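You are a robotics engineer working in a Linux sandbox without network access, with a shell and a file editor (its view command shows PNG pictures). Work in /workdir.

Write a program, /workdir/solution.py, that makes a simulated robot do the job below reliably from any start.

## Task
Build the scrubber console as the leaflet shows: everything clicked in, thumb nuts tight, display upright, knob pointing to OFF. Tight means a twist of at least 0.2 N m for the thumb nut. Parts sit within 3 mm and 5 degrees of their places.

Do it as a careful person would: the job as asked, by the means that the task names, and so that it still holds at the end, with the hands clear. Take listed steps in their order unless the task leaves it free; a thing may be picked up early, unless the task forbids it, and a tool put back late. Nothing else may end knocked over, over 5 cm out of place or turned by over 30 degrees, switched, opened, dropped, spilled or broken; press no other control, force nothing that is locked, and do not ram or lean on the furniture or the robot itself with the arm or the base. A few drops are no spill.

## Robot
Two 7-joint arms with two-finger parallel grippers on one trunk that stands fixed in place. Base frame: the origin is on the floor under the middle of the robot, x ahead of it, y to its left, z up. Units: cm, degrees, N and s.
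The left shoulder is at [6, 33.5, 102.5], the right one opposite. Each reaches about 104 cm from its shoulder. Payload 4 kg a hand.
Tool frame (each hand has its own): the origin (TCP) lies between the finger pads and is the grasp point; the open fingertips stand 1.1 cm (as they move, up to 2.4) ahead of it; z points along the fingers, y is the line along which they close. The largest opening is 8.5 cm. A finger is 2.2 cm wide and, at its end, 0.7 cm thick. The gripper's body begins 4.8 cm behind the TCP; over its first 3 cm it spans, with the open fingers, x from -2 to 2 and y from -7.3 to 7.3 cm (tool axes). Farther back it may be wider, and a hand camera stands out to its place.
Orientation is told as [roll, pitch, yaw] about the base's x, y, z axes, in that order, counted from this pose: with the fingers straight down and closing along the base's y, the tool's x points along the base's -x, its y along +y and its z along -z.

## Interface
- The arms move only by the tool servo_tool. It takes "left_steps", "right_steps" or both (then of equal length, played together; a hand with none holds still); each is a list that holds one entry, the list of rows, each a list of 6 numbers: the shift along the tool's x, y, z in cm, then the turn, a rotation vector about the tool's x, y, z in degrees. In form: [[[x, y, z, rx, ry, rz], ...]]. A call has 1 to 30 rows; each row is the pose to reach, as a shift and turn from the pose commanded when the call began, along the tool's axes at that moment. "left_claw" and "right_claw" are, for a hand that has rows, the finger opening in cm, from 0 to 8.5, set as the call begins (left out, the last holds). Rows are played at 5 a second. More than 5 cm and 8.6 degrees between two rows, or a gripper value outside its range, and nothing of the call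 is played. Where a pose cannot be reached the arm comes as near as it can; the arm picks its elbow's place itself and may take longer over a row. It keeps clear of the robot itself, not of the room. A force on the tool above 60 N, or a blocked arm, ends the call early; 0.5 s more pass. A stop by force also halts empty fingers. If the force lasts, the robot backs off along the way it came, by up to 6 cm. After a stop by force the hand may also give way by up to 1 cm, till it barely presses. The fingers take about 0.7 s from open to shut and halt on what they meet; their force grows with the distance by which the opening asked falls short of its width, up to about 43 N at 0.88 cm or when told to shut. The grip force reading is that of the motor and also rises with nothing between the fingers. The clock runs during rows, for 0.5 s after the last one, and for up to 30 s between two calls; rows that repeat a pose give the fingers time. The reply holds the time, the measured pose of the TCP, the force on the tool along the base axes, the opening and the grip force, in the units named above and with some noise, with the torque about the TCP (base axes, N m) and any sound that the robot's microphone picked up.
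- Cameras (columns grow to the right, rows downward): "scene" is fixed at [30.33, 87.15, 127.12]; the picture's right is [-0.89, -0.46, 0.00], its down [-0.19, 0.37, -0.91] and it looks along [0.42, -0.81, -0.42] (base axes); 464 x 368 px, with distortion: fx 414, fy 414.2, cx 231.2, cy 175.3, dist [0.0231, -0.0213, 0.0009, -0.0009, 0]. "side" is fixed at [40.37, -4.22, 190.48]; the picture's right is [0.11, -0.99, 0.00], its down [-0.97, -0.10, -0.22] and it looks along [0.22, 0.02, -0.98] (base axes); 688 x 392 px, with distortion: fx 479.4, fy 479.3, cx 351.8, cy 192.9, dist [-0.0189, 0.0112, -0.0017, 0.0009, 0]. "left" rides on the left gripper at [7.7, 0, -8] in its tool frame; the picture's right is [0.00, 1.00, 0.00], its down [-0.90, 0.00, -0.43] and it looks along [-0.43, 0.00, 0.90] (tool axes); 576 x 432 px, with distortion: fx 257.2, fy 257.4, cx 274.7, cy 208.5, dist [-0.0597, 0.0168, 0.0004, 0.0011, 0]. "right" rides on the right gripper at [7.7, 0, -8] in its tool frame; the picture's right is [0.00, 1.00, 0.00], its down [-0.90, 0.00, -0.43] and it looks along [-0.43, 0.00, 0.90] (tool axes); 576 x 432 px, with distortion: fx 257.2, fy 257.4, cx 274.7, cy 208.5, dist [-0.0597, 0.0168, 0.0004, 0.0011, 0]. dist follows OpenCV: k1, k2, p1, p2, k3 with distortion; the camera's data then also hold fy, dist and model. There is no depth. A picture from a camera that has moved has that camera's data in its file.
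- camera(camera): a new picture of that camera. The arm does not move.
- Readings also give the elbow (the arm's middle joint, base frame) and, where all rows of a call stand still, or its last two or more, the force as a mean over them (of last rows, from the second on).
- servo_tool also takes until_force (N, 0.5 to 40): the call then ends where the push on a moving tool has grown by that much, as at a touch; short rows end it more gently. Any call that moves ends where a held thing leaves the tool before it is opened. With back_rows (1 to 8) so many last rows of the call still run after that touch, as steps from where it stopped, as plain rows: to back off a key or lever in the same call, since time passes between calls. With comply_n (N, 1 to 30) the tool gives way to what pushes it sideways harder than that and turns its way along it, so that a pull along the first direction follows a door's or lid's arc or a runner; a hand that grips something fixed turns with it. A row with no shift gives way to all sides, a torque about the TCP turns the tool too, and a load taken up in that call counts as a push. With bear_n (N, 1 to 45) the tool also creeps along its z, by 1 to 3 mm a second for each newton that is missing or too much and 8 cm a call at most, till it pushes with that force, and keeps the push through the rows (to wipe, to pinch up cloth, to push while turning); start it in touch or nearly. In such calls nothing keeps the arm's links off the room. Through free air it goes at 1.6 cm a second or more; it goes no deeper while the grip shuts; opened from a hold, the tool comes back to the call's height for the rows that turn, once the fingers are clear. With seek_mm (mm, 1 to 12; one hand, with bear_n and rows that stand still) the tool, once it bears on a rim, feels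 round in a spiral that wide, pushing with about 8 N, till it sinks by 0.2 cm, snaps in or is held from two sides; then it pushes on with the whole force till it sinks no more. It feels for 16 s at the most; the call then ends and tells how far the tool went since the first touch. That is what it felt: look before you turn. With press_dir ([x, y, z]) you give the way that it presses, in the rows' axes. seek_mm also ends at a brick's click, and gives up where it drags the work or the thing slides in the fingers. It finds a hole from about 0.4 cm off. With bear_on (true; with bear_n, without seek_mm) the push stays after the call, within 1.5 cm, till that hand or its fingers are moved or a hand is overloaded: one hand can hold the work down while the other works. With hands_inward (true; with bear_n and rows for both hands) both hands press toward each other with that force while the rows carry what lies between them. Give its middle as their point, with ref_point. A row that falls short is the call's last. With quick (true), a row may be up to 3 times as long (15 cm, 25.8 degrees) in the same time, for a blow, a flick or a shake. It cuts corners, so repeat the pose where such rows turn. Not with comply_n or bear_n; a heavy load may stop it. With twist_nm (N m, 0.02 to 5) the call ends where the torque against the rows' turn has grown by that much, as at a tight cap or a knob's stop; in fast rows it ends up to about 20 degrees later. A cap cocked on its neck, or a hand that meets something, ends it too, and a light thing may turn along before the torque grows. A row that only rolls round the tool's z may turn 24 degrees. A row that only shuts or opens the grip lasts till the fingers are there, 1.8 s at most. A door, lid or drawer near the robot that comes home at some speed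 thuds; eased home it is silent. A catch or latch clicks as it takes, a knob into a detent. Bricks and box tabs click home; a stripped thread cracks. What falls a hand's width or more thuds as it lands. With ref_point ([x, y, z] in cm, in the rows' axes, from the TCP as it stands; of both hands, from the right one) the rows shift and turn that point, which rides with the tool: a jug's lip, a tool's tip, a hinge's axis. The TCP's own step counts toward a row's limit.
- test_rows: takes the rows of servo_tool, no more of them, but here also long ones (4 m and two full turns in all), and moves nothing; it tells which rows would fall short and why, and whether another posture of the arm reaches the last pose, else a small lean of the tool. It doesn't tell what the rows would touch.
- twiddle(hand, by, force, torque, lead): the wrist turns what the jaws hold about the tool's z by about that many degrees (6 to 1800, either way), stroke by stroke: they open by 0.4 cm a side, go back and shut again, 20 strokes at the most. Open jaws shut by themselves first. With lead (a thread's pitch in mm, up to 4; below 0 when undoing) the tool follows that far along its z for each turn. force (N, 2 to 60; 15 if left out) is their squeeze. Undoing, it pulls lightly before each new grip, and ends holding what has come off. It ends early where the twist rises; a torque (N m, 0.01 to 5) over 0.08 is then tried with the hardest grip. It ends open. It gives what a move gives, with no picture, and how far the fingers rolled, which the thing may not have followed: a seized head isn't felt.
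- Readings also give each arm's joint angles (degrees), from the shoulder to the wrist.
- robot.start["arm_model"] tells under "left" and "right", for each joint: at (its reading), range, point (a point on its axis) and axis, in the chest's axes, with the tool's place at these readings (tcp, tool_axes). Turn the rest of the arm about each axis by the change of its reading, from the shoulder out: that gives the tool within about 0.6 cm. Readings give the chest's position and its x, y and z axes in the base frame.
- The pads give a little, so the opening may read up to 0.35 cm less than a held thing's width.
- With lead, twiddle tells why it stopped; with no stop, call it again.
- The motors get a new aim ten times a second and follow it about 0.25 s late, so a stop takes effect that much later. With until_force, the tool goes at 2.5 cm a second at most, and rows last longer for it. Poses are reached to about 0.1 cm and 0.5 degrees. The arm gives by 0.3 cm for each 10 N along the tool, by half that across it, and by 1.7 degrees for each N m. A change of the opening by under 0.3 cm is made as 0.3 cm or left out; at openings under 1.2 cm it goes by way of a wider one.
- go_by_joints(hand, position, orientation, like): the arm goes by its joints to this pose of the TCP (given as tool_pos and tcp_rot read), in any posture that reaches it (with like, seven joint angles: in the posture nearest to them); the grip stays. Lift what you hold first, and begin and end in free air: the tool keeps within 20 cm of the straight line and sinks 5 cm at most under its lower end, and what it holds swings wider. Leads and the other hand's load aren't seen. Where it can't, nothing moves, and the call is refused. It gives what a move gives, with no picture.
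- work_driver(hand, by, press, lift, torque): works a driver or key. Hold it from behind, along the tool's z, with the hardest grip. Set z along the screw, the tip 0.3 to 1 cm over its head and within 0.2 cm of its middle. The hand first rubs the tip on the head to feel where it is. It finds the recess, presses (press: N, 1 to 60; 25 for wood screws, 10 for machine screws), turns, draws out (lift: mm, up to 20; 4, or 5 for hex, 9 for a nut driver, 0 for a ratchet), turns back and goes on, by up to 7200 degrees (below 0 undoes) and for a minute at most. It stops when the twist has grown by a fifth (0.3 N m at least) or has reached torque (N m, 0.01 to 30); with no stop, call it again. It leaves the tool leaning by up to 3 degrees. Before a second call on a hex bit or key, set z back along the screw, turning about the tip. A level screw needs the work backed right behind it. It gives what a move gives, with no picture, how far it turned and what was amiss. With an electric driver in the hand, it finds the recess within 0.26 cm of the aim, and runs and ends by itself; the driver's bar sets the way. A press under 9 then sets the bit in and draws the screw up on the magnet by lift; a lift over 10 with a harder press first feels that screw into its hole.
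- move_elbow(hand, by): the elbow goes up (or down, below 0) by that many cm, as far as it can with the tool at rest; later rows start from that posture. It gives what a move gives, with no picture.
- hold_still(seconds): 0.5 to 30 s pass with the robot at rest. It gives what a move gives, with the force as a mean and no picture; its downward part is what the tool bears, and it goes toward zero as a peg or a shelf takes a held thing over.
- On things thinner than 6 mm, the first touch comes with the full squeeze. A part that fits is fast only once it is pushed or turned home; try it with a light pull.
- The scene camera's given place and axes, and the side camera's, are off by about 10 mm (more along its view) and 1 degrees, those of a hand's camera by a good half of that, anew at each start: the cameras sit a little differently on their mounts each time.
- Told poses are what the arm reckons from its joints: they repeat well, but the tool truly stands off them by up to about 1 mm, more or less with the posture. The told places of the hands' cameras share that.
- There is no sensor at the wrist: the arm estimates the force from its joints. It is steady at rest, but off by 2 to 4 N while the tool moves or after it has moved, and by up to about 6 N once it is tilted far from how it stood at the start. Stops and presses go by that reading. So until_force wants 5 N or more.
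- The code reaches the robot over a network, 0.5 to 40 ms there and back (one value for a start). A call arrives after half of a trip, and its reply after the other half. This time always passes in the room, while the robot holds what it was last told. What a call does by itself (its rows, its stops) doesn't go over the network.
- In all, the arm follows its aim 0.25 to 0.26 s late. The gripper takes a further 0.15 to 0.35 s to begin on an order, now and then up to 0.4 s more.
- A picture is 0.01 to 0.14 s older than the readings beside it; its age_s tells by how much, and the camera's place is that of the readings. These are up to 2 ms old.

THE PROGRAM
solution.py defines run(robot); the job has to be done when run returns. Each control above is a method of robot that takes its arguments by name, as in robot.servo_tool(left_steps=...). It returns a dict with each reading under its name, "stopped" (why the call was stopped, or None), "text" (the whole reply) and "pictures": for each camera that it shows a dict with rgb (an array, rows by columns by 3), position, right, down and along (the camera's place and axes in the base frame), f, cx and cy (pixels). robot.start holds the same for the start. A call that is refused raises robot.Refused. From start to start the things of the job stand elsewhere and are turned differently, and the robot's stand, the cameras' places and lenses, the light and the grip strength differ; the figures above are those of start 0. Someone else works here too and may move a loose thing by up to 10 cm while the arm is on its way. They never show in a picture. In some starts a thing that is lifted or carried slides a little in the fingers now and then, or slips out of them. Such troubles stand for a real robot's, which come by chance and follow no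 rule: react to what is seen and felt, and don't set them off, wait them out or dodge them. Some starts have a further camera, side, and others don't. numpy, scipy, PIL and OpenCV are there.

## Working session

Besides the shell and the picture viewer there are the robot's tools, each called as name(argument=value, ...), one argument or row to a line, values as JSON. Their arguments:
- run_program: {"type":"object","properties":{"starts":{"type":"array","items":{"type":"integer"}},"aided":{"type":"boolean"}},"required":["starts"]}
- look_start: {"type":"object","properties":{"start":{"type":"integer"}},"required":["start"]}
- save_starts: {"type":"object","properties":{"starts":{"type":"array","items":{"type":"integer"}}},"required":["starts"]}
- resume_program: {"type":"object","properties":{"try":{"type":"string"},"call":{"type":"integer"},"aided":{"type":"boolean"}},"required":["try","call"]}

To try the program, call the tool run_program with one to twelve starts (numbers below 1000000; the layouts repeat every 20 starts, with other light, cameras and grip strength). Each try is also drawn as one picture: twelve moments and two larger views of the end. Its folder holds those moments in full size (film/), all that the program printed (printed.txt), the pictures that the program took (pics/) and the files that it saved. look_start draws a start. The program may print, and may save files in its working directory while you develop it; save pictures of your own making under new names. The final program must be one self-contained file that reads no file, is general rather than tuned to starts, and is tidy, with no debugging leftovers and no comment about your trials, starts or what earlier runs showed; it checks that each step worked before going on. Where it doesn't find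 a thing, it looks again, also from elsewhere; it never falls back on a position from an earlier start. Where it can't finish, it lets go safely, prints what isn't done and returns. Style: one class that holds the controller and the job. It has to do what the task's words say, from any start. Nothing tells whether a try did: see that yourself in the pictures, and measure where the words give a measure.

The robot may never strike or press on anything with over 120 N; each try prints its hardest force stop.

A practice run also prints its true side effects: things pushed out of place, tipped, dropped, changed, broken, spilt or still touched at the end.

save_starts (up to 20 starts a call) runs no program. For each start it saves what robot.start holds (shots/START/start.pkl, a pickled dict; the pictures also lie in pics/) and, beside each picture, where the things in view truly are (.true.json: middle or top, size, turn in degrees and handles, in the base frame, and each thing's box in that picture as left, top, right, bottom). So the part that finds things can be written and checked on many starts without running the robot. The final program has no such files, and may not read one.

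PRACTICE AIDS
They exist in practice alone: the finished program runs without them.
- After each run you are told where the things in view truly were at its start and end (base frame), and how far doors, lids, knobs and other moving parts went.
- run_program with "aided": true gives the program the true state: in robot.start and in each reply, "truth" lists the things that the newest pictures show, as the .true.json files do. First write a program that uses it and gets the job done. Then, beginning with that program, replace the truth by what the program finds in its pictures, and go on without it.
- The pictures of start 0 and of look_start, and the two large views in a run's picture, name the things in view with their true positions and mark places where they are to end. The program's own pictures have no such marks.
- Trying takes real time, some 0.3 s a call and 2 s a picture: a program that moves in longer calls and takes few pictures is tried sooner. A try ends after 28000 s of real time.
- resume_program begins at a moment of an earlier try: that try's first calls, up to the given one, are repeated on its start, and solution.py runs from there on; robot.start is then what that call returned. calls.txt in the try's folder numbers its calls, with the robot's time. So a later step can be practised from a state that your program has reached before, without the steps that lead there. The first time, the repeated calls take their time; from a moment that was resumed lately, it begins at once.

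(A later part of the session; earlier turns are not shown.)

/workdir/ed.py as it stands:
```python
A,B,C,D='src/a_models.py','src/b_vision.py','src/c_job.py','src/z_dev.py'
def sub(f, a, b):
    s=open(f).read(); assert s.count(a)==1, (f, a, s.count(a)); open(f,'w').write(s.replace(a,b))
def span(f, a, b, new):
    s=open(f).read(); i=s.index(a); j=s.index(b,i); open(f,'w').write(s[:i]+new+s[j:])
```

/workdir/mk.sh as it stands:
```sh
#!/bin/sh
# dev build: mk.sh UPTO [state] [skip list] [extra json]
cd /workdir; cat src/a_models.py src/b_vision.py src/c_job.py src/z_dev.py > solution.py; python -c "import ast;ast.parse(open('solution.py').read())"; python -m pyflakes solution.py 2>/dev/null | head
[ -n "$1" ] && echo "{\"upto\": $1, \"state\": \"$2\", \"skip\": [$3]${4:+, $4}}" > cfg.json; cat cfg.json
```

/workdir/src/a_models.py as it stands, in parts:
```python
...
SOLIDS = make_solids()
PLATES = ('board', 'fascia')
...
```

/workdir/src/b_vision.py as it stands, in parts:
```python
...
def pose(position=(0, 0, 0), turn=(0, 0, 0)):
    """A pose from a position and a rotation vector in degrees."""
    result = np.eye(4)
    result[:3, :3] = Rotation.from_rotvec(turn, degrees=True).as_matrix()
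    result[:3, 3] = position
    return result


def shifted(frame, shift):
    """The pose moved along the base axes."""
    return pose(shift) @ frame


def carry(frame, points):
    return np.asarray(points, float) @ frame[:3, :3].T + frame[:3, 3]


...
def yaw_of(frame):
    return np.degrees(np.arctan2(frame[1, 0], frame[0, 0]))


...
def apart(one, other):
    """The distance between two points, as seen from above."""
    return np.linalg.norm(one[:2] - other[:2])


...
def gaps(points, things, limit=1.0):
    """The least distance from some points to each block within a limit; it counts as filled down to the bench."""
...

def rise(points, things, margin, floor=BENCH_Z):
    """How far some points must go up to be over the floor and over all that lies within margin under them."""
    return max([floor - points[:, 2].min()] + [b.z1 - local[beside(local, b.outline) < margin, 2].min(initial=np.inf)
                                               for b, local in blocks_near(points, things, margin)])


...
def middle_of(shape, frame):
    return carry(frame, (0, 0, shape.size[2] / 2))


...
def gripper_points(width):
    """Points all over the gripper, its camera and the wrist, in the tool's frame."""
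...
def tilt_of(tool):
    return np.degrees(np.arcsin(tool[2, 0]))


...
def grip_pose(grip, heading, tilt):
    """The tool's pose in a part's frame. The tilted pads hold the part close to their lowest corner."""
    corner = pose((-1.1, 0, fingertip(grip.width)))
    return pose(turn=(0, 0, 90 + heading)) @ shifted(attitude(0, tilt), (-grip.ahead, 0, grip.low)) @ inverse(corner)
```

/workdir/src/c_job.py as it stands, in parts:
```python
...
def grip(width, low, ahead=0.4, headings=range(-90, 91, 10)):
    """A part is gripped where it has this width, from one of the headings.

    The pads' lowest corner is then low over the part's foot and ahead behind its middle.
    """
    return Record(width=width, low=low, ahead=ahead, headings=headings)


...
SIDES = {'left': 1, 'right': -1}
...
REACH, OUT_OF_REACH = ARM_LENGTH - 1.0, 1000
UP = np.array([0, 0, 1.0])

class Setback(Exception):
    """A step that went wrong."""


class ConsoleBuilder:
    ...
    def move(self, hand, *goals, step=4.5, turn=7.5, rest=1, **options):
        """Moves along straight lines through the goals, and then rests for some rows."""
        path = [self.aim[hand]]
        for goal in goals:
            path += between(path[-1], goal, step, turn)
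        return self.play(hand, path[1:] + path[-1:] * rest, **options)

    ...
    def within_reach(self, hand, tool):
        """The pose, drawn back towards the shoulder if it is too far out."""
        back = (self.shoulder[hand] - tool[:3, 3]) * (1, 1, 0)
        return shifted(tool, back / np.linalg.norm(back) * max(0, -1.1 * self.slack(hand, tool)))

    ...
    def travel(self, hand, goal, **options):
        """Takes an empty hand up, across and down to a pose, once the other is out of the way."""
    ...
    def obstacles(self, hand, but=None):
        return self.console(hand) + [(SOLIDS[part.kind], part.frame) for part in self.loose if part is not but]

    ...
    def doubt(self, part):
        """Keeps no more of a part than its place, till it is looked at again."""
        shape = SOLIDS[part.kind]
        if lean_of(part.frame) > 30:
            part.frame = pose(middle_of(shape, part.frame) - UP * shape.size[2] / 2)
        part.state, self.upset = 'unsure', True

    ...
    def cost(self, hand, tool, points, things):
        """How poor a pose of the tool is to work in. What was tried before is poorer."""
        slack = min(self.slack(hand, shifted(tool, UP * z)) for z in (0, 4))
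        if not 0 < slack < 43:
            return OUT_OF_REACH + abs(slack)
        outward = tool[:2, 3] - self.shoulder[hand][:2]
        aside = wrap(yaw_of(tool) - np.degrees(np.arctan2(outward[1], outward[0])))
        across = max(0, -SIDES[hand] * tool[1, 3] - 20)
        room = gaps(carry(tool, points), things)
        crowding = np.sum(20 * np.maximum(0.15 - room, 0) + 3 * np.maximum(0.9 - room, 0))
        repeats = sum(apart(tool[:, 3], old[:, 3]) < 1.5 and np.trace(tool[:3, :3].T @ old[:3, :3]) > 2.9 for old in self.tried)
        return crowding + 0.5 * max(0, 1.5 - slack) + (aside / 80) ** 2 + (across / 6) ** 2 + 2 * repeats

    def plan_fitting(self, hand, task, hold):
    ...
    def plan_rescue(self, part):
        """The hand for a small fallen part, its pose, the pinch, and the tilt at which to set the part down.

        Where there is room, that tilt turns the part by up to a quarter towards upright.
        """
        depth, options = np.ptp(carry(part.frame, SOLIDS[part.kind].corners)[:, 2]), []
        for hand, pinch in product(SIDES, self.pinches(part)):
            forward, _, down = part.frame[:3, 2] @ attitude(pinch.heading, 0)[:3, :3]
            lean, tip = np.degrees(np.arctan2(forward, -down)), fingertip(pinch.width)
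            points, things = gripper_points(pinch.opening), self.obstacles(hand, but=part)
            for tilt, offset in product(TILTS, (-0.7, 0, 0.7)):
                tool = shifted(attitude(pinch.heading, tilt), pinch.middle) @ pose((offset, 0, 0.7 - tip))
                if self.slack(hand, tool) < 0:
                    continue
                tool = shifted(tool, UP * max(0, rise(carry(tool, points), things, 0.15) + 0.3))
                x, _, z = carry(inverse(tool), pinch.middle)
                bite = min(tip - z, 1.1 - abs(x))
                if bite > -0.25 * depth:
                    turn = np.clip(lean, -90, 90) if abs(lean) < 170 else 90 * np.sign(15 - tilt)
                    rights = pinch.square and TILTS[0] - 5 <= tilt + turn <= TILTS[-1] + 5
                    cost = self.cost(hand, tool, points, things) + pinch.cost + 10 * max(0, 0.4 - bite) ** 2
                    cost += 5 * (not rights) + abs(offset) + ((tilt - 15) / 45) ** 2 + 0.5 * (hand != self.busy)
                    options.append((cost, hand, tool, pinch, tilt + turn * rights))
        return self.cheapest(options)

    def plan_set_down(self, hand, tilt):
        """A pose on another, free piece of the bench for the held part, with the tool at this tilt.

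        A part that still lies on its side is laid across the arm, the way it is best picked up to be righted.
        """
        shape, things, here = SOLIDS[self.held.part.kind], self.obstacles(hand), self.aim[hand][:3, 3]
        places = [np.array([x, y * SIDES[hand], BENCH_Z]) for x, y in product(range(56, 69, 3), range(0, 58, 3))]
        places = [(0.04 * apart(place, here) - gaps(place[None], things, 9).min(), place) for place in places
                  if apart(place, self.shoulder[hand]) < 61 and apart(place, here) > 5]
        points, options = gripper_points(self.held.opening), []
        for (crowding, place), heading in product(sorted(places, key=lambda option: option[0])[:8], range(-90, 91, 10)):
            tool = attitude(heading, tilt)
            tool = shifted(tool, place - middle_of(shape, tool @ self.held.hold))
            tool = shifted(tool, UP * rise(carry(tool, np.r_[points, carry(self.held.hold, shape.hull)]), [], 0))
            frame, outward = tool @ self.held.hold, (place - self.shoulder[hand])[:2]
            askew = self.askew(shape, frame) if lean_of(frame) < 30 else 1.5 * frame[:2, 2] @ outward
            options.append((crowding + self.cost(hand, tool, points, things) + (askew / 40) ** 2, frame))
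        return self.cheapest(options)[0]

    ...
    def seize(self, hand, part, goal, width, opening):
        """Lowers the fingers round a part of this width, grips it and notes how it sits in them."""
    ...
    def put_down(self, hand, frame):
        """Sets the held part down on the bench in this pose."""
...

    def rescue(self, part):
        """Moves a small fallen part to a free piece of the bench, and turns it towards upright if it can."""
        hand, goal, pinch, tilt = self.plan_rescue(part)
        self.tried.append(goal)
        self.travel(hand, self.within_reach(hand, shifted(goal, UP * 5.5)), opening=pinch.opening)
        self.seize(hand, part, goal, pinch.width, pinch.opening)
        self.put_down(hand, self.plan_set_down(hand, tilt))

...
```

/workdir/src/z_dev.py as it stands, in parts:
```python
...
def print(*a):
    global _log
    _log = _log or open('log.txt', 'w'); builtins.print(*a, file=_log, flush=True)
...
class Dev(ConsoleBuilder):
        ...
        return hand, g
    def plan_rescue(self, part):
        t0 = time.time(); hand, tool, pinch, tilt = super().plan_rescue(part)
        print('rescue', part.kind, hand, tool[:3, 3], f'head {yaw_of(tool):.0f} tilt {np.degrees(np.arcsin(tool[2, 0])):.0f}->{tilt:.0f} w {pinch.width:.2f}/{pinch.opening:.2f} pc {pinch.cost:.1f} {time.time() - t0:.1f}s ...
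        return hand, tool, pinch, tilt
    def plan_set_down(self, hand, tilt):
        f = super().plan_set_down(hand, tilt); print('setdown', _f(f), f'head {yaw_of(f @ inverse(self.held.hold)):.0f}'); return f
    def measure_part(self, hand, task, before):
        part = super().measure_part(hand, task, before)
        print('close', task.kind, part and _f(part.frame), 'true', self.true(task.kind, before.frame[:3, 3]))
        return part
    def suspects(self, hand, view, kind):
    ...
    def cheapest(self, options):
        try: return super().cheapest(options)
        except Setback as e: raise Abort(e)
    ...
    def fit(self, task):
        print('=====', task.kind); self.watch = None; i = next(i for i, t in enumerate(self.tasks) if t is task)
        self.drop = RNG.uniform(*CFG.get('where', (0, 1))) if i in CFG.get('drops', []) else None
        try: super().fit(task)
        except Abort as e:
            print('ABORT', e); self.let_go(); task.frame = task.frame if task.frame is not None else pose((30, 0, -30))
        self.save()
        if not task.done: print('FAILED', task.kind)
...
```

```bash
cd /workdir && python - <<'E'
from ed import *
sub(B,'''def rise(points, things, margin''','''def crowding(points, things):
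    """A measure of how close some points come to the things, which grows steeply where they touch."""
    room = gaps(points, things)
    return np.sum(20 * np.maximum(0.15 - room, 0) + 3 * np.maximum(0.9 - room, 0))


def rise(points, things, margin''')
sub(C,'''        room = gaps(carry(tool, points), things)
        crowding = np.sum(20 * np.maximum(0.15 - room, 0) + 3 * np.maximum(0.9 - room, 0))
''','')
sub(C,"        return crowding + 0.5 * max(0, 1.5 - slack) + (aside / 80) ** 2 + (across / 6) ** 2 + 2 * repeats\n",
"        strain = 0.5 * max(0, 1.5 - slack) + (aside / 80) ** 2 + (across / 6) ** 2\n        return crowding(carry(tool, points), things) + strain + 2 * repeats\n")
sub(C,"for (crowding, place), heading in product(","for (penalty, place), heading in product(")
sub(C,"options.append((crowding + self.cost(hand, tool, points, things) + (askew / 40)","options.append((penalty + self.cost(hand, tool, points, things) + (askew / 40)")
sub(C,'''        """The hand for a small fallen part, its pose, the pinch, and the tilt at which to set the part down.
''','''        """The ways to take up a small fallen part: cost, hand, pose, pinch, and the tilt at which to set it down.
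''')
sub(C,'''                    options.append((cost, hand, tool, pinch, tilt + turn * rights))
        return self.cheapest(options)
''','''                    options.append((cost, hand, tool, pinch, tilt + turn * rights))
        return options

    def plan_drag(self, part):
        """The hand and its pose on a fallen part's top, and the way to draw it: into the open, or to tip it up."""
        corners, things = carry(part.frame, SOLIDS[part.kind].corners), self.obstacles(self.busy, but=part)
        top = pose(corners[corners[:, 2] > corners[:, 2].max() - 0.1].mean(0), (0, 0, -90))
        ways = [2.2 * (self.housing[self.busy] @ pose(turn=(0, 0, spin)))[:3, 0] for spin in range(0, 360, 45)]
        way = min(ways, key=lambda way: sum(crowding(corners + share * way, things) for share in (0.5, 1)))
        if toppled(part):
            way = -2.5 * part.frame[:3, 2] * (1, 1, 0)
        points, options = gripper_points(0), []
        for hand, heading, tilt in product(SIDES, range(-90, 91, 30), (10, 25, 40)):
            tool = top @ grip_pose(grip(0, 0, 0), heading, tilt)
            cost = sum(self.cost(hand, shifted(tool, share * way - 0.5 * UP), points, things) for share in (0, 1))
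            options.append((cost + tilt / 40 + 0.5 * (hand != self.busy), hand, tool, way))
        return self.cheapest(options)
''')
span(C,"    def rescue(self, part):","    def measure_part",'''    def drag(self, part):
        """Draws a fallen part along by its top with the shut fingertips."""
        hand, goal, way = self.plan_drag(part)
        self.tried.append(goal)
        self.travel(hand, self.within_reach(hand, shifted(goal, UP * 4)), opening=0)
        self.move(hand, shifted(goal, UP * 1.2))
        if not self.move(hand, shifted(goal, -UP * 1.6), step=0.2, until_force=6, rest=0):
            self.move(hand, shifted(self.aim[hand], way), step=0.25, bear_n=7)
            self.aim[hand] = self.tool(hand)
        self.move(hand, shifted(self.aim[hand], UP * 5), step=1)
        part.frame = shifted(part.frame, way / 2)
        self.doubt(part)

    def rescue(self, part):
        """Moves a small fallen part to a free piece of the bench, and turns it towards upright if it can.

        A part that lies too cramped for the fingers, or has foiled them twice, is first dragged.
        """
        foiled = sum(apart(old[:, 3], middle_of(SOLIDS[part.kind], part.frame)) < 2.5 for old in self.tried) % 3 == 2
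        options = [] if foiled or toppled(part) else self.plan_rescue(part)
        if all(option[0] >= OUT_OF_REACH for option in options):
            return self.drag(part)
        hand, goal, pinch, tilt = self.cheapest(options)
        self.tried.append(goal)
        self.travel(hand, self.within_reach(hand, shifted(goal, UP * 5.5)), opening=pinch.opening)
        self.seize(hand, part, goal, pinch.width, pinch.opening)
        self.put_down(hand, self.plan_set_down(hand, tilt))

''')
sub(C,'''class Setback(Exception):''','''def toppled(part):
    """Whether a part is the display and lies on its long side, where no grip can turn it upright."""
    return part.kind == 'display' and abs(part.frame[2, 1]) > 0.7


class Setback(Exception):''')
span(D,"    def plan_rescue(self, part):","    def plan_set_down",'''    def plan_rescue(self, part):
        t0 = time.time(); options = super().plan_rescue(part)
        if not options: print('rescue', part.kind, 'no options'); return options
        cost, hand, tool, pinch, tilt = min(options, key=lambda o: o[0])
        print('rescue', part.kind, hand, tool[:3, 3], f'head {yaw_of(tool):.0f} tilt {np.degrees(np.arcsin(tool[2, 0])):.0f}->{tilt:.0f} w {pinch.width:.2f}/{pinch.opening:.2f} pc {pinch.cost:.1f} cost {cost:.1f} {time.time() - t0:.1f}s')
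        return options
    def plan_drag(self, part):
        hand, tool, way = super().plan_drag(part)
        print('DRAG', part.kind, hand, tool[:3, 3], f'head {yaw_of(tool):.0f} tilt {tilt_of(tool):.0f} way', way); return hand, tool, way
''')
E
grep -n "STATE\|=====" runs/030_start43/log.txt | head -8; ./mk.sh 2 030_start43/state_54.pkl "" '"drops":[1],"where":[0.3,0.9],"tighten":0'; cat exp_drop.py | head -30; grep -o '"43":{[^}]*}' runs/030_start43/* 2>/dev/null | head -2
```

```text
21:STATE 34
40:===== board
69:STATE 54
70:===== relay
126:STATE 108
128:===== relay
161:STATE 128
162:===== yellow fuse
{"upto": 2, "state": "030_start43/state_54.pkl", "skip": [], "drops":[1],"where":[0.3,0.9],"tighten":0}
start = int(os.getcwd().split('start')[-1]); rng = np.random.default_rng(start)
def drop(task, share):
    print('=====', task.kind)
    try:
        hand = b.take(task)
    except Setback as e:
        print('take failed', e); b.let_go(); return
    b.look(hand); b.snap(hand, what='grip', kind=task.kind, hold=b.held.hold, tool=b.tool(hand))
    way = b.plan_fitting(hand, task, b.held.hold)[1]
    goal = b.carrier_frame(hand, task.carrier) @ task.seat @ way @ inverse(b.held.hold)
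    hang = inverse(b.held.hold)[2, 3]
    a, c = [b.within_reach(hand, shifted(e, UP * (CARRY_Z + hang - e[2, 3]))) for e in (b.aim[hand], goal)]
    ch = inverse(a) @ c
    at = lambda s: a @ pose(ch[:3, 3] * s, turn_of(ch) * s)
    try:
        b.move(hand, shifted(b.aim[hand], UP * 1.5), step=0.5, rest=0)
        b.move(hand, a, at(share), rest=0)
    except Setback as e:
        print('LOST', e)
    src = b.held.part.frame; w = b.held.width; b.held = None
    p0 = (b.tool(hand) @ inverse(inverse(b.tool(hand))) )[:3, 3] if 0 else b.tool(hand)[:3, 3]
    b.move(hand, c, opening=w + 1, rest=3)
    robot.camera(camera='scene'); tr = b.true(task.kind)
    b.look_from(hand, np.clip(p0[0] + 2, 56, 78), p0[1] * SIDES[hand], 102); b.snap(hand, what='far', kind=task.kind, p0=p0); tr += b.true(task.kind)
    old = [q.frame[:2, 3] for q in b.loose if q.kind == task.kind] if task.kind in ('relay', 'nut') else [q.frame[:2, 3] for q in b.loose if q.kind.split()[-1] == task.kind.split()[-1] and q.kind != 'stop button' or q.kind == task.kind]
    old += seen
    tr = [t for t in tr if all(np.linalg.norm(np.array(t[0][:2]) - o) > 0.9 for o in old)]
    print('DROP', task.kind, 'from', src[:3, 3], 'at', p0, '->', tr[:1])
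    if tr:
        x, y, z = tr[0][0]; seen.append(np.array([x, y]))
```

resume_program(
  try="030_start43",
  call=54,
  aided=true,
)

```text
start 43: the program ran to its end; ended at 332 s after 106 calls; force stops 0; side effects: none; picture: runs/037_start43/film.png
truly, at the start (base frame, cm): relay board middle [82.8, -29.7, 75.2], turned -79.0 degrees; console fascia middle [80.9, 33.8, 75.0], turned -103.0 degrees; plug-in relay middle [60.2, 11.2, 75.3], turned -96.0 degrees; plug-in relay middle [62.0, 18.6, 75.3], turned -96.0 degrees; cartridge fuse middle [63.1, 30.7, 75.2], turned -100.0 degrees; cartridge fuse middle [65.5, 44.5, 75.2], turned -122.0 degrees; cartridge fuse middle [55.6, 26.9, 75.2], turned -55.0 degrees; thumb nut middle [65.7, -22.2, 74.7], turned -56.0 degrees; thumb nut middle [67.0, -30.0, 74.7], turned -68.0 degrees; push button middle [54.2, -21.8, 75.2], turned -68.0 degrees; push button middle [53.4, -14.6, 75.2], turned -84.0 degrees; push button middle [60.6, -35.6, 75.2], turned -121.0 degrees; signal lens middle [60.0, -17.0, 75.3], turned -64.0 degrees; signal lens middle [52.7, -2.9, 75.3], turned -87.0 degrees; stop button middle [70.4, -42.4, 76.0], turned -109.0 degrees; hour display middle [60.2, -0.4, 75.0], turned -92.0 degrees
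truly, at the end (base frame, cm): relay board middle [76.0, -0.1, 77.1], turned -90.0 degrees; console fascia middle [80.9, 33.8, 75.0], turned -103.0 degrees; plug-in relay middle [78.1, 5.3, 77.7], turned 90.0 degrees; plug-in relay middle [62.0, 18.6, 75.3], turned -96.0 degrees; cartridge fuse middle [63.1, 30.7, 75.2], turned -100.0 degrees; cartridge fuse middle [65.5, 44.5, 75.2], turned -122.0 degrees; cartridge fuse middle [55.6, 26.9, 75.2], turned -55.0 degrees; thumb nut middle [65.7, -22.2, 74.7], turned -56.0 degrees; thumb nut middle [67.0, -30.0, 74.7], turned -68.0 degrees; push button middle [54.2, -21.8, 75.2], turned -68.0 degrees; push button middle [53.4, -14.6, 75.2], turned -84.0 degrees; push button middle [60.6, -35.6, 75.2], turned -121.0 degrees; signal lens middle [60.0, -17.0, 75.3], turned -64.0 degrees; signal lens middle [52.7, -2.9, 75.3], turned -87.0 degrees; stop button middle [70.4, -42.4, 76.0], turned -109.0 degrees; hour display middle [60.2, -0.4, 75.0], turned -92.0 degrees
```

```bash
cd /workdir && cut -c1-210 runs/037_start43/log.txt | sed 's/array(//g; s/[(),]//g; s/  */ /g' | grep -v "claw': 8.5\|rel \[" | head -70
```

```text
===== relay
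plan relay standing [60.22 11.1 74. ] yaw -96.0 lean 0.0 left head -6 tilt 16 room 1.00 0.3s
 #55 114.3 r 16r {} -> [49.98 -44.96 100.1] F[0.3 1.9 -0.3] M[-0.15 0.11 -0.3] w8.53 
close relay [60.04 11.18 74. ] yaw -96.0 lean 0.0 true [[60.2 11.2 75.3] -96.0 0]
 #58 120.0 l 4r {'claw': 3.8} -> [59.84 11.22 80.25] F[0.5 -0.3 -0.4] M[-0.03 0.04 0.01] w3.82 
 #59 122.1 l 8r {'until_force': 8} -> [59.82 11.17 77.67] F[-0.2 0.0 0.9] M[-0.11 0.13 0.23] w3.82 
 #60 123.4 l 1r {'claw': 0.0} -> [59.9 11.25 77.7] F[-0.1 0.4 0.7] M[-0.08 0.11 0.08] w2.81 
sight relay mid [59.96 11.19 75.3 ] yaw -96.1 lean 0.2 moved [-0.07 0.01 0. ] share 0.47 true [[60.2 11.2 75.3] -96.0 0] 
 #62 126.1 l 10r {} -> [67.94 8.61 84.78] F[0.2 0.9 1.5] M[-0.35 0.17 -0.06] w2.81 
 #63 127.2 l 3r {'claw': 3.8} -> [73.93 6.73 84.75] F[-1.5 -0.3 1.6] M[-0.09 0.02 0.15] w3.82 
DROPPED relay from [60.04 11.18 74. ] at [69.95 7.94 81.16]
 #64 127.9 l 1r {'claw': 3.8} -> [73.9 6.75 84.8] F[-0.4 0.6 0.7] M[-0.18 0.05 -0.01] w3.82 
 #65 129.6 l 6r {} -> [73.95 6.7 88.84] F[-0.4 2.1 -1.0] M[-0.32 0.02 0.06] w3.82 
The relay: dropped on purpose.
suspects relay [[72. 10.01 77.76]] true [[72.1 10.5 76.6] -78.0 90 [62.0 18.6 75.3] -96.0 0] 0.7s
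study relay [72. 10.01 77.76] -> 'fallen' [71.91 10.36 76.66] 'yaw 100 lean 90' fit [0.49] true [[72.1 10.5 76.6] -78.0 90]
suspects relay [] true [[72.1 10.5 76.6] -78.0 90 [62.0 18.6 75.3] -96.0 0] 0.4s
suspects relay [[71.82 10.29 77.76]] true [[72.1 10.5 76.6] -78.0 90 [62.0 18.6 75.3] -96.0 0] 0.8s
suspects relay [] true [[72.1 10.5 76.6] -78.0 90 [62.0 18.6 75.3] -96.0 0] 0.8s
suspects relay [] true [[72.1 10.5 76.6] -78.0 90 [62.0 18.6 75.3] -96.0 0] 0.6s
 #84 165.2 l 10r {} -> [50.0 44.95 100.0] F[-0.5 0.2 1.6] M[-0.21 0.21 0.23] w8.53 
suspects relay [] true [[72.1 10.5 76.6] -78.0 90 [62.0 18.6 75.3] -96.0 0] 0.9s
suspects relay [] true [[72.1 10.5 76.6] -78.0 90 [62.0 18.6 75.3] -96.0 0] 0.3s
suspects relay [] true [[72.1 10.5 76.6] -78.0 90 [62.0 18.6 75.3] -96.0 0] 0.3s
suspects relay [[71.98 9.94 77.76]] true [[72.1 10.5 76.6] -78.0 90 [62.0 18.6 75.3] -96.0 0] 0.6s
suspects relay [] true [[72.1 10.5 76.6] -78.0 90 [62.0 18.6 75.3] -96.0 0] 1.0s
suspects relay [] true [[72.1 10.5 76.6] -78.0 90 [62.0 18.6 75.3] -96.0 0] 0.6s
suspects relay [] true [[72.1 10.5 76.6] -78.0 90 [62.0 18.6 75.3] -96.0 0] 0.4s
 #99 201.0 r 13r {} -> [50.0 -44.94 100.04] F[1.5 1.5 1.0] M[-0.15 0.3 -0.23] w8.53 
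suspects relay [[72. 9.97 77.76]] true [[72.1 10.5 76.6] -78.0 90 [62.0 18.6 75.3] -96.0 0] 0.9s
suspects relay [] true [[72.1 10.5 76.6] -78.0 90 [62.0 18.6 75.3] -96.0 0] 1.0s
suspects relay [] true [[72.1 10.5 76.6] -78.0 90 [62.0 18.6 75.3] -96.0 0] 0.8s
suspects relay [] true [[72.1 10.5 76.6] -78.0 90 [62.0 18.6 75.3] -96.0 0] 0.6s
rescue relay left [71.92 10.29 79.87] head -80 tilt 20->20 w 2.80/3.50 pc 2.1 cost 24.0 3.5s
 #108 230.4 l 15r {'claw': 3.5} -> [71.92 10.33 85.33] F[-0.9 -0.2 -0.1] M[-0.16 0.02 0.13] w3.53 
 #109 231.7 l 4r {'claw': 3.5} -> [71.94 10.32 81.66] F[-0.8 -0.2 -1.8] M[-0.19 0.02 0.02] w3.53 
 #110 233.4 l 6r {'until_force': 8} -> [71.95 10.36 79.8] F[-1.0 0.9 0.9] M[-0.2 -0.02 0.15] w3.53 
 #111 234.5 l 1r {'claw': 0.0} -> [71.95 10.36 79.85] F[-1.2 0.9 1.2] M[-0.2 -0.07 0.13] w2.84 
setdown [56.45 37.78 75.4 ] yaw -70.0 lean 90.1 head -70
 #112 240.9 l 27r {} -> [56.02 39.0 79.7] F[-1.0 -0.2 -1.2] M[-0.1 0.2 0.24] w2.84 
 #113 243.0 l 11r {'until_force': 7} -> [56.08 39.05 78.71] F[-0.9 0.0 1.4] M[-0.21 0.01 0.08] w2.84 ['stopped in row 8 : force']
 #114 243.9 l 2r {} -> [56.02 38.97 78.7] F[-1.5 0.3 0.1] M[-0.22 -0.04 0.12] w2.84 
 #115 245.0 l 1r {'claw': 3.5} -> [56.02 38.98 78.7] F[-1.6 0.3 -0.2] M[-0.22 -0.03 0.12] w3.53 
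 #116 246.7 l 6r {} -> [55.98 38.99 82.73] F[-0.7 -1.0 -0.2] M[0.03 0.02 0.12] w3.53 
study relay [56. 39. 75.4] -> 'fallen' [55.89 38.94 75.4 ] 'yaw 110 lean 90' fit [0.88] true [[56.0 39.1 75.4] -68.0 90]
rescue relay left [55.38 40.33 76.38] head -70 tilt 60->-30 w 2.80/4.20 pc 0.0 cost 1.9 2.9s
 #123 265.1 l 21r {'claw': 4.2} -> [55.37 40.31 81.93] F[-2.2 0.5 1.8] M[-0.12 0.21 0.31] w4.21 
 #124 266.4 l 4r {'claw': 4.2} -> [55.39 40.37 79.95] F[-2.0 -1.3 0.9] M[-0.11 0.25 0.22] w4.21 
 #125 268.9 l 10r {'until_force': 8} -> [55.39 40.35 76.38] F[-0.9 -1.0 0.8] M[-0.14 0.21 0.24] w4.21 
 #126 270.8 l 1r {'claw': 0.0} -> [55.39 40.35 76.39] F[-1.2 -0.8 0.8] M[-0.17 0.37 0.25] w2.81 
setdown [56. 48. 74.] yaw -99.9 lean 0.1 head 80
 #127 277.8 l 30r {} -> [56.24 49.0 80.04] F[-3.2 -0.6 -1.0] M[0.01 -0.21 0.13] w2.81 
 #128 279.1 l 4r {} -> [56.14 49.0 77.83] F[-0.9 -0.3 -0.3] M[-0.13 0.09 -0.02] w2.81 
 #129 281.6 l 11r {'until_force': 7} -> [56.13 49.0 76.72] F[-1.4 -0.2 1.2] M[-0.09 0.1 0.02] w2.81 ['stopped in row 10 : force']
 #130 282.5 l 2r {} -> [56.19 48.91 76.72] F[-0.9 -0.7 0.3] M[-0.08 0.11 -0.05] w2.81 
 #131 283.6 l 1r {'claw': 4.2} -> [56.18 48.91 76.73] F[-0.8 -0.2 -0.6] M[-0.21 0.12 0.02] w4.21 
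 #132 285.1 l 5r {} -> [56.21 48.93 80.71] F[-1.7 -0.3 -1.5] M[-0.25 0.06 0.03] w4.21 
study relay [56. 48. 75.3] -> 'standing' [56. 47.85 75.3 ] 'yaw 80 lean 0' fit [0.91] true [[56.1 48.0 75.3] 81.0 0]
plan relay standing [56. 47.85 74. ] yaw -100.0 lean 0.0 left head -10 tilt 16 room 1.00 0.3s
close relay [55.98 47.88 74. ] yaw -99.8 lean 0.0 true [[56.1 48.0 75.3] 81.0 0]
 #141 301.0 l 4r {'claw': 3.8} -> [55.8 47.91 80.17] F[-1.3 1.0 1.2] M[-0.17 0.05 0.17] w3.82 
 #142 303.1 l 8r {'until_force': 8} -> [55.76 47.91 77.61] F[-1.3 -0.9 -0.2] M[-0.08 -0.02 0.29] w3.82 
 #143 304.2 l 1r {'claw': 0.0} -> [55.77 47.92 77.64] F[-1.3 -0.7 0.3] M[-0.08 -0.04 0.29] w2.81 
sight relay mid [55.98 47.87 75.29] yaw -99.7 lean 0.1 moved [ 0. -0. -0.01] share 0.37 true [[56.1 47.9 75.3] 80.0 0] 
 #145 310.9 l 30r {} -> [77.35 6.37 84.83] F[-0.4 1.3 1.1] M[-0.28 0.22 0.07] w2.81 
 #146 312.2 l 4r {} -> [77.84 5.37 82.34] F[-2.2 -0.9 -1.3] M[0.02 -0.15 0.11] w2.81 
sight relay mid [78.04 5.36 79.99] yaw -89.9 lean 0.2 moved [-0.02 0. -0. ] share 0.44 true [[78.2 5.4 80.1] 90.0 0] 
 seat off [-0.02 -0.09 -0.06]
 #148 313.8 l 5r {} -> [77.75 5.34 81.19] F[-0.8 0.0 0.9] M[0.04 0.03 0.38] w2.81 
sight relay mid [77.96 5.33 78.84] yaw -89.8 lean 0.2 moved [ 0.01 0. -0. ] share 0.31 true [[78.1 5.3 78.9] 90.0 0] 
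```

```bash
cd /workdir && cat > exp.py <<'E'
t = b.tasks[1]; t.frame = None; b.lost_at = np.array([70.0, 8, 81]); b.loose = [p for p in b.loose if p.frame[0, 3] < 88 or p.kind in PLATES]
b.fit(t)
E
./mk.sh -1 030_start43/state_108.pkl "" '"tighten":0'; grep -n "^108 \|^107 \|^109 " runs/030_start43/calls.txt; grep "#10[5-9] " runs/030_start43/log.txt | cut -c1-80
```

```text
{"upto": -1, "state": "030_start43/state_108.pkl", "skip": [], "tighten":0}
107:107 231.8 s camera
108:108 239.4 s servo_tool
109:109 242.1 s servo_tool
 #106 231.8 l 12r {'claw': 8.5} -> [78.5, 19.97, 91.43] F[-0.7, 1.0, -0.3] M[-0.
 #108 239.4 l 1r {'claw': 8.5} -> [78.5, 19.98, 91.44] F[-0.8, 1.0, -0.1] M[-0.0
 #109 242.1 l 8r {'claw': 8.5} -> [61.42, 18.77, 83.25] F[-1.6, 0.3, 0.8] M[-0.0
```

resume_program(
  try="030_start43",
  call=108,
  aided=true,
)

```text
start 43: the program ran to its end; ended at 1573 s after 614 calls; force stops 0; side effects: none; picture: runs/038_start43/film.png
truly, at the start (base frame, cm): relay board middle [82.8, -29.7, 75.2], turned -79.0 degrees; console fascia middle [80.9, 33.8, 75.0], turned -103.0 degrees; plug-in relay middle [60.2, 11.2, 75.3], turned -96.0 degrees; plug-in relay middle [62.0, 18.6, 75.3], turned -96.0 degrees; cartridge fuse middle [63.1, 30.7, 75.2], turned -100.0 degrees; cartridge fuse middle [65.5, 44.5, 75.2], turned -122.0 degrees; cartridge fuse middle [55.6, 26.9, 75.2], turned -55.0 degrees; thumb nut middle [65.7, -22.2, 74.7], turned -56.0 degrees; thumb nut middle [67.0, -30.0, 74.7], turned -68.0 degrees; push button middle [54.2, -21.8, 75.2], turned -68.0 degrees; push button middle [53.4, -14.6, 75.2], turned -84.0 degrees; push button middle [60.6, -35.6, 75.2], turned -121.0 degrees; signal lens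 middle [60.0, -17.0, 75.3], turned -64.0 degrees; signal lens middle [52.7, -2.9, 75.3], turned -87.0 degrees; stop button middle [70.4, -42.4, 76.0], turned -109.0 degrees; hour display middle [60.2, -0.4, 75.0], turned -92.0 degrees
truly, at the end (base frame, cm): relay board middle [70.1, 37.6, 76.9], turned -22.0 degrees; console fascia middle [69.6, 53.2, 75.0], turned -130.0 degrees; plug-in relay middle [59.0, 39.4, 76.6], turned 159.0 degrees; plug-in relay middle [56.1, 23.8, 75.3], turned -70.0 degrees; cartridge fuse middle [55.9, 39.8, 75.2], turned -115.0 degrees; cartridge fuse middle [57.8, 52.8, 75.2], turned -131.0 degrees; cartridge fuse middle [52.2, 28.7, 75.2], turned -12.0 degrees; thumb nut middle [65.7, -22.2, 74.7], turned -56.0 degrees; thumb nut middle [67.0, -30.0, 74.7], turned -68.0 degrees; push button middle [54.2, -21.8, 75.2], turned -68.0 degrees; push button middle [53.4, -14.6, 75.2], turned -84.0 degrees; push button middle [60.6, -35.6, 75.2], turned -121.0 degrees; signal lens middle [60.0, -17.0, 75.3], turned -64.0 degrees; signal lens middle [52.7, -2.9, 75.3], turned -87.0 degrees; stop button middle [70.4, -42.4, 76.0], turned -109.0 degrees; hour display middle [60.2, -0.4, 75.0], turned -92.0 degrees
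```

```bash
cd /workdir && R=$(ls -d runs/* | tail -1); echo $R; cut -c1-260 $R/log.txt | sed 's/array(//g; s/[(),]//g; s/  */ /g' | grep -v "claw': 8.5\|rel \[\|suspects relay \[\]" | head -50
```

```text
runs/038_start43
===== relay
study relay [70.18 10.31 77.67] -> 'fallen' [70.19 10.35 77.72] 'yaw -80 lean 90' fit [0.39] true [[70.3 10.6 76.6] 105.0 90]
suspects relay [[84. 27.33 75.2 ] [70.51 10.19 77.76]] true [[70.3 10.6 76.6] 105.0 90 [62.0 18.6 75.3] -96.0 0] 0.9s
study relay [84. 27.33 75.2 ] -> 'fallen' [84.29 27.36 75.27] 'yaw 170 lean 90' fit [0.17] true [[70.3 10.6 76.6] 105.0 90]
suspects relay [[71.4 10.45 77.76] [79.73 40.49 75.2 ]] true [[70.3 10.6 76.6] 105.0 90 [62.0 18.6 75.3] -96.0 0] 0.9s
study relay [79.73 40.49 75.2 ] -> 'fallen' [79.4 40.55 75.4 ] 'yaw -80 lean 90' fit [0.39] true [[62.0 18.6 75.3] -96.0 0]
 #137 295.3 l 10r {} -> [50.0 45.02 99.99] F[-0.9 -0.5 0.5] M[0.07 0.11 0.19] w8.53 
suspects relay [[70.51 10. 77.76]] true [[70.3 10.6 76.6] 105.0 90 [62.0 18.6 75.3] -96.0 0] 0.6s
 #152 330.1 r 13r {} -> [50.06 -44.95 100.0] F[0.5 0.7 1.0] M[-0.08 0.13 -0.13] w8.53 
suspects relay [[70.42 9.91 77.76]] true [[70.3 10.6 76.6] 105.0 90 [62.0 18.6 75.3] -96.0 0] 0.6s
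rescue relay left [77.94 40.29 76.98] head 10 tilt 60->-30 w 2.80/4.20 pc 0.0 cost 2.8 1.2s
 #161 357.6 l 15r {'claw': 4.2} -> [77.94 40.31 82.47] F[-0.7 0.3 2.8] M[-0.05 0.38 0.49] w4.25 
 #162 358.9 l 4r {'claw': 4.2} -> [77.94 40.28 79.98] F[-2.9 1.2 1.6] M[-0.17 0.1 0.12] w4.25 
 #163 361.3 l 9r {'until_force': 8} -> [77.93 40.31 76.98] F[-2.6 0.1 1.8] M[0.06 0.01 0.46] w4.25 
 #164 363.1 l 1r {'claw': 0.0} -> [78.0 40.26 76.99] F[-2.6 0.1 2.6] M[-0.02 0.23 0.3] w0.0 
 #165 364.4 l 1r {'claw': 4.2} -> [77.99 40.26 76.99] F[-2.7 0.1 2.7] M[-0.02 0.26 0.29] w4.21 
The relay: the fingers did not get hold of it.
 #166 366.7 l 9r {} -> [77.93 40.3 87.57] F[-1.8 1.0 1.7] M[-0.26 0.23 0.15] w4.21 
study relay [79.4 40.55 75.4 ] -> 'fallen' [79.4 40.55 76. ] 'yaw -90 lean 90' fit [-0.15] true [[62.0 18.6 75.3] -96.0 0]
study relay [70.18 10.31 77.67] -> 'fallen' [70.23 10.31 77.69] 'yaw -80 lean 90' fit [0.39] true [[70.3 10.6 76.6] 105.0 90]
suspects relay [[84. 27.34 75.2 ] [70.59 10.18 77.76]] true [[70.3 10.6 76.6] 105.0 90 [62.0 18.6 75.3] -96.0 0] 0.7s
study relay [84. 27.34 75.2 ] -> 'fallen' [84.21 27.17 74.53] 'yaw -10 lean 90' fit [-0.07] true [[70.3 10.6 76.6] 105.0 90]
suspects relay [[79.84 40.24 75.2 ] [71.43 10.43 77.76]] true [[70.3 10.6 76.6] 105.0 90 [62.0 18.6 75.3] -96.0 0] 0.8s
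 #197 427.9 l 10r {} -> [50.03 45.02 99.95] F[0.5 0.0 0.3] M[-0.03 0.1 0.27] w8.53 
suspects relay [[70.4 9.97 77.76]] true [[70.3 10.6 76.6] 105.0 90 [62.0 18.6 75.3] -96.0 0] 0.7s
 #212 463.6 r 13r {} -> [50.01 -45.02 99.99] F[0.6 0.8 1.0] M[-0.08 0.2 -0.26] w8.53 
suspects relay [[70.45 9.93 77.76]] true [[70.3 10.6 76.6] 105.0 90 [62.0 18.6 75.3] -96.0 0] 0.7s
rescue relay no options
DRAG relay left [70.8 9.98 81.7 ] head -30 tilt 10 way [ 2.2 -0.01 0. ]
 #221 491.4 l 9r {'claw': 0.0} -> [70.73 10.0 85.71] F[-1.2 0.7 0.9] M[-0.09 -0.09 -0.08] w0.0 
 #222 492.3 l 2r {} -> [70.8 9.92 82.95] F[-0.7 -1.5 0.5] M[0.21 -0.07 0.17] w0.0 
 #223 495.6 l 14r {'until_force': 6} -> [70.83 9.95 80.46] F[-2.1 0.2 5.0] M[0.09 0.11 0.29] w0.0 
 #224 497.4 l 6r {} -> [70.8 9.96 85.16] F[-2.4 -0.3 -0.9] M[0.06 -0.24 0.01] w0.0 
study relay [71.33 10.3 77.69] -> 'fallen' [70.22 10.35 77.79] 'yaw 10 lean 180' fit [0.41] true [[70.3 10.6 76.6] -94.0 90]
suspects relay [[83.98 27.31 75.2 ] [70.59 10.15 77.76]] true [[70.3 10.6 76.6] -94.0 90 [62.0 18.6 75.3] -96.0 0] 0.6s
study relay [83.98 27.31 75.2 ] -> 'fallen' [84.25 27.32 75.13] 'yaw 170 lean 90' fit [0.14] true [[70.3 10.6 76.6] -94.0 90]
suspects relay [[79.78 40.22 75.2 ] [71.5 10.45 77.76]] true [[70.3 10.6 76.6] -94.0 90 [62.0 18.6 75.3] -96.0 0] 0.7s
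study relay [79.78 40.22 75.2 ] -> 'fallen' [79.52 40.59 75.4 ] 'yaw -80 lean 90' fit [0.4] true [[62.0 18.6 75.3] -96.0 0]
 #253 550.9 l 10r {} -> [50.01 44.96 99.96] F[-0.3 -0.2 0.6] M[0.04 0.22 0.34] w8.5 
suspects relay [[70.35 9.9 77.76]] true [[70.3 10.6 76.6] -94.0 90 [62.0 18.6 75.3] -96.0 0] 0.4s
 #268 585.0 r 13r {} -> [50.01 -45.0 99.99] F[0.0 0.1 1.3] M[0.05 0.1 -0.16] w8.53 
suspects relay [[70.37 9.96 77.76] [79.24 30.05 75.2 ]] true [[70.3 10.6 76.6] -94.0 90 [62.0 18.6 75.3] -96.0 0] 0.8s
study relay [79.24 30.05 75.2 ] -> 'fallen' [79.62 31.33 75.73] 'yaw 40 lean 90' fit [-0.08] true [[62.0 18.6 75.3] -96.0 0]
suspects relay [[77.39 46.25 75.2 ]] true [[70.3 10.6 76.6] -94.0 90 [62.0 18.6 75.3] -96.0 0] 0.8s
study relay [77.39 46.25 75.2 ] -> 'fallen' [77.83 46.3 74.52] 'yaw 170 lean 90' fit [-0.1] true [[62.0 18.6 75.3] -96.0 0]
rescue relay no options
DRAG relay left [70.88 10.35 81.69] head 0 tilt 10 way [ 2.2 -0.01 0. ]
 #289 633.0 l 7r {'claw': 0.0} -> [70.91 10.33 85.64] F[0.3 -1.4 0.4] M[0.14 0.09 0.28] w0.0 
 #290 633.9 l 2r {} -> [70.9 10.36 82.86] F[-0.4 -0.7 -0.1] M[0.06 -0.02 0.23] w0.0 
 #291 637.5 l 14r {'until_force': 6} -> [70.91 10.32 80.45] F[-2.5 -1.5 1.2] M[0.18 -0.12 0.32] w0.0 ['stopped in row 14 : force']
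```

```bash
cd /workdir && R=runs/038_start43; cut -c1-230 $R/log.txt | sed 's/array(//g; s/[(),]//g; s/  */ /g' | grep -v "claw': 8.5\|rel \[\|^suspects\|#[0-9]* [0-9.]* [lr] 1[03]r {} -> \[[45]" | sed -n '/#291/,$p' | sed 's/ M\[[^]]*\]//' | head -84
```

```text
 #291 637.5 l 14r {'until_force': 6} -> [70.91 10.32 80.45] F[-2.5 -1.5 1.2] w0.0 ['stopped in row 14 : force']
 #292 640.0 l 10r {'bear_n': 7} -> [73.16 10.34 80.44] F[-4.1 0.5 7.1] w0.0 
 #293 641.7 l 6r {} -> [73.2 10.34 85.01] F[-0.6 0.3 -0.3] w0.0 
SHORT [-0.05 0.03 0.5 ] [ 0.2 0.1 -0. ]
study relay [71.32 10.35 77.79] -> 'fallen' [72.39 10.42 76.66] 'yaw -90 lean 90' fit [0.42] true [[72.5 10.6 76.6] -88.0 90]
study relay [84.03 27.32 75.2 ] -> 'fallen' [84.36 27.03 74.25] 'yaw 170 lean 90' fit [-0.11] true [[72.5 10.6 76.6] -88.0 90]
study relay [79.91 40.2 75.2 ] -> 'fallen' [79.46 40.54 75.4 ] 'yaw -80 lean 90' fit [0.39] true [[62.0 18.6 75.3] -96.0 0]
DRAG relay left [73.05 10.42 80.67] head 0 tilt 10 way [0.01 2.2 0. ]
 #346 751.1 l 7r {'claw': 0.0} -> [72.99 10.38 84.64] F[-0.4 -1.4 0.0] w0.0 
 #347 752.0 l 2r {} -> [72.99 10.42 81.8] F[-0.1 0.2 0.7] w0.0 
 #348 754.7 l 14r {'until_force': 6} -> [73.01 10.36 80.45] F[-0.7 -0.4 1.9] w0.0 ['stopped in row 11 : force']
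 #349 757.2 l 10r {'bear_n': 7} -> [73.06 11.35 80.46] F[2.9 -14.3 6.6] w0.0 
 #350 759.1 l 7r {} -> [73.11 12.52 84.75] F[-0.6 -0.7 -0.5] w0.0 
SHORT [ 0.06 -1.22 0.81] [ 0.66 -0.4 -0.7 ]
study relay [72.39 11.52 76.66] -> 'fallen' [72.51 11.03 76.66] 'yaw -90 lean 90' fit [0.35] true [[72.6 11.3 76.6] -93.0 90]
study relay [84.11 27.37 75.2 ] -> 'fallen' [84.37 27.38 75.38] 'yaw 170 lean 90' fit [0.21] true [[72.6 11.3 76.6] -93.0 90]
study relay [79.87 40.44 75.2 ] -> 'fallen' [79.46 40.58 75.4 ] 'yaw -80 lean 90' fit [0.39] true [[62.0 18.6 75.3] -96.0 0]
study relay [79.28 30.13 75.2 ] -> 'fallen' [79.65 31.37 75.78] 'yaw 140 lean 90' fit [-0.02] true [[72.6 11.3 76.6] -93.0 90]
rescue relay left [77.99 40.32 76.98] head 10 tilt 60->-30 w 2.80/4.20 pc 0.0 cost 4.8 1.7s
 #409 882.0 l 15r {'claw': 4.2} -> [77.92 40.33 82.46] F[-0.1 -0.7 2.5] w4.25 
 #410 883.3 l 4r {'claw': 4.2} -> [78.02 40.3 79.91] F[-0.4 -0.4 0.9] w4.25 
 #411 885.6 l 9r {'until_force': 8} -> [78.04 40.34 77.01] F[-1.3 -0.6 2.5] w4.25 
 #412 887.5 l 1r {'claw': 0.0} -> [78.04 40.33 77.02] F[-1.3 -0.7 2.5] w0.0 
 #413 888.8 l 1r {'claw': 4.2} -> [78.04 40.33 77.02] F[-1.2 -0.7 2.5] w4.25 
The relay: the fingers did not get hold of it.
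 #414 891.1 l 9r {} -> [78.01 40.37 87.53] F[-0.9 -0.8 0.6] w4.28 
study relay [79.46 40.58 75.4 ] -> 'fallen' [79.23 40.72 76. ] 'yaw -90 lean 90' fit [-0.14] true [[62.0 18.6 75.3] -96.0 0]
study relay [72.39 11.52 76.66] -> 'fallen' [72.46 11.02 76.66] 'yaw 180 lean 90' fit [0.35] true [[72.6 11.3 76.6] -93.0 90]
study relay [84.03 27.43 75.2 ] -> 'fallen' [84.2 27.42 75.24] 'yaw 170 lean 90' fit [0.15] true [[72.6 11.3 76.6] -93.0 90]
rescue relay right [72.2 11.02 79.37] head 0 tilt 30->30 w 2.80/4.20 pc 0.0 cost 12.4 3.1s
 #470 1022.9 r 18r {'claw': 4.2} -> [72.18 11.04 84.97] F[0.8 0.6 1.6] w4.21 
 #471 1024.2 r 4r {'claw': 4.2} -> [72.19 11.01 81.74] F[0.2 0.7 1.2] w4.21 
 #472 1026.1 r 7r {'until_force': 8} -> [72.22 11.04 79.41] F[0.1 0.1 1.8] w4.21 
 #473 1031.7 r 1r {'claw': 0.0} -> [72.18 11.43 79.48] F[1.7 3.9 1.8] w2.95 
setdown [ 55.99 -46.3 75.4 ] yaw 179.9 lean 90.0 head -90
 #474 1035.3 r 30r {} -> [71.38 9.14 88.35] F[4.1 4.0 -1.8] w3.17 ['stopped in row 12 : the arm was blocked hand on something outside']
The relay: the right hand was stopped on its way: stopped in row 12 right hand: the arm was blocked hand on something outside; the commanded pose is now the measured one.
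 #475 1038.7 r 14r {} -> [71.93 11.63 81.34] F[-0.1 2.1 6.5] w2.99 
SHORT [ 0.21 -0.2 -0.87] [-0. 0.01 0.87]
 #476 1040.1 r 15r {'until_force': 7} -> [71.94 11.61 81.33] F[-0.4 -0.3 1.5] w2.99 ['stopped in row 4 : force']
 #477 1041.0 r 2r {} -> [72.03 11.63 81.3] F[-3.0 1.4 1.4] w2.99 
 #478 1042.3 r 1r {'claw': 4.2} -> [72.21 11.48 81.33] F[0.7 1.2 1.0] w4.21 
 #479 1044.1 r 6r {} -> [72.17 11.48 85.28] F[0.8 1.1 0.9] w4.21 
 #480 1045.2 r 3r {} -> [72.15 11.47 87.45] F[-0.3 0.4 0.6] w4.21 
 #483 1051.5 r 16r {} -> [49.98 -44.92 100.13] F[-0.3 1.6 0.7] w8.5 
study relay [72.46 11.02 76.66] -> 'fallen' [72.42 11.19 78.31] 'yaw 0 lean 90' fit [0.38] true [[72.5 11.4 78.4] -81.0 86]
 #499 1086.4 r 12r {} -> [49.92 -45.04 99.86] F[-0.9 0.5 0.8] w8.5 
study relay [73.99 19.55 75.2 ] -> 'fallen' [73.99 19.55 75.4 ] 'yaw 50 lean 90' fit [-0.91] true [[72.5 11.4 78.4] -81.0 86]
study relay [73.59 13.89 75.2 ] -> 'fallen' [74.07 10.78 71.43] 'yaw 180 lean 90' fit [-1.38] true [[72.5 11.4 78.4] -81.0 86]
rescue relay left [71.76 11.43 80.03] head -20 tilt 0->0 w 2.80/4.92 pc 1.3 cost 8.7 2.8s
 #534 1162.5 l 9r {'claw': 4.92} -> [71.74 11.44 85.59] F[-0.5 -1.0 0.2] w4.9 
 #535 1163.9 l 4r {'claw': 4.92} -> [71.73 11.42 83.15] F[-0.9 -1.0 -0.5] w4.9 
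 #536 1166.3 l 9r {'until_force': 8} -> [71.79 11.48 80.55] F[-0.6 -0.7 0.5] w4.9 ['stopped in row 9 : force']
The relay: the fingers met something.
 #537 1168.0 l 6r {} -> [71.82 11.41 87.5] F[-0.6 0.3 -0.3] w4.9 
study relay [72.42 11.19 78.31] -> 'fallen' [72.5 11.23 79.96] 'yaw -90 lean 90' fit [0.39] true [[72.5 11.4 78.4] -81.0 86]
 #555 1202.4 r 12r {} -> [50.01 -45.01 100.04] F[-0.6 1.3 1.1] w8.5 
study relay [75.94 16.58 75.2 ] -> 'fallen' [73.99 11.71 71.36] 'yaw -160 lean 90' fit [-1.42] true [[72.5 11.4 78.4] -81.0 86]
study relay [74.11 19.55 75.2 ] -> 'fallen' [74.11 19.55 75.4 ] 'yaw 50 lean 90' fit [-0.91] true [[72.5 11.4 78.4] -81.0 86]
study relay [73.62 13.94 75.2 ] -> 'fallen' [74.34 10.63 70.83] 'yaw 180 lean 90' fit [-1.52] true [[72.5 11.4 78.4] -81.0 86]
DRAG relay left [72.46 11.25 84.05] head -30 tilt 25 way [-0.01 -2.2 -0. ]
 #596 1286.6 l 9r {'claw': 0.0} -> [72.54 11.25 88.09] F[-0.4 -1.0 0.3] w0.0 
 #597 1287.5 l 2r {} -> [72.52 11.31 85.29] F[0.5 -1.9 0.8] w0.0 
 #598 1291.0 l 15r {'until_force': 6} -> [72.57 11.23 82.44] F[0.1 -2.1 0.7] w0.0 
 #599 1292.9 l 7r {} -> [72.49 11.33 87.46] F[-0.2 -0.9 0.2] w0.0 
study relay [72.49 10.13 79.96] -> 'fallen' [72.52 11.14 79.6 ] 'yaw 180 lean 90' fit [0.38] true [[72.5 11.5 78.4] -81.0 86]
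 #615 1327.0 r 12r {} -> [50.0 -44.97 99.97] F[0.2 1.4 2.1] w8.5 
study relay [74.11 19.64 75.2 ] -> 'fallen' [74.11 19.64 75.4 ] 'yaw 30 lean 90' fit [-0.9] true [[72.5 11.5 78.4] -81.0 86]
study relay [73.64 13.84 75.2 ] -> 'fallen' [74.37 10.68 70.8 ] 'yaw 180 lean 90' fit [-1.52] true [[72.5 11.5 78.4] -81.0 86]
rescue relay left [71.39 11.14 81.07] head 0 tilt 60->-30 w 2.80/4.20 pc 0.0 cost 4.9 5.6s
 #650 1408.7 l 12r {'claw': 4.2} -> [71.36 11.11 86.61] F[-0.1 0.1 2.7] w4.25 
 #651 1410.0 l 4r {'claw': 4.2} -> [71.33 11.17 84.2] F[0.0 -0.1 3.3] w4.25 
 #652 1412.3 l 9r {'until_force': 8} -> [71.44 11.13 81.47] F[-1.3 -0.2 7.9] w4.25 
 #653 1417.8 l 1r {'claw': 0.0} -> [71.5 11.31 81.42] F[0.6 1.9 5.7] w2.95 
setdown [56. 38.99 74.2 ] yaw -110.2 lean 0.3 head 70
 #654 1425.6 l 30r {} -> [57.14 40.4 80.2] F[-2.2 -3.7 40.4] w0.43 
 #655 1428.0 l 1r {'claw': 4.2} -> [57.23 40.38 80.22] F[-0.3 -1.3 -0.6] w4.21 
 #656 1429.5 l 5r {} -> [56.46 40.76 81.55] F[-1.0 -1.3 0.8] w4.21 
The relay: it has slipped out of the fingers.
 #657 1431.0 l 5r {} -> [56.47 40.77 87.57] F[-0.1 -1.7 -0.7] w4.21 
study relay [54.68 29.27 75.2 ] -> 'fallen' [54.63 29.34 75.3 ] 'yaw 0 lean 0' fit [0.94] true [[54.8 29.4 75.3] 1.0 0]
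rescue relay left [54.33 29.34 76.99] head 0 tilt 10->10 w 2.80/4.20 pc 0.0 cost 0.0 2.7s
 #668 1457.0 l 9r {'claw': 4.2} -> [54.35 29.31 82.49] F[0.1 -0.8 1.8] w4.21 
 #669 1458.3 l 4r {'claw': 4.2} -> [54.32 29.35 80.2] F[-0.1 -0.2 0.8] w4.21 
```

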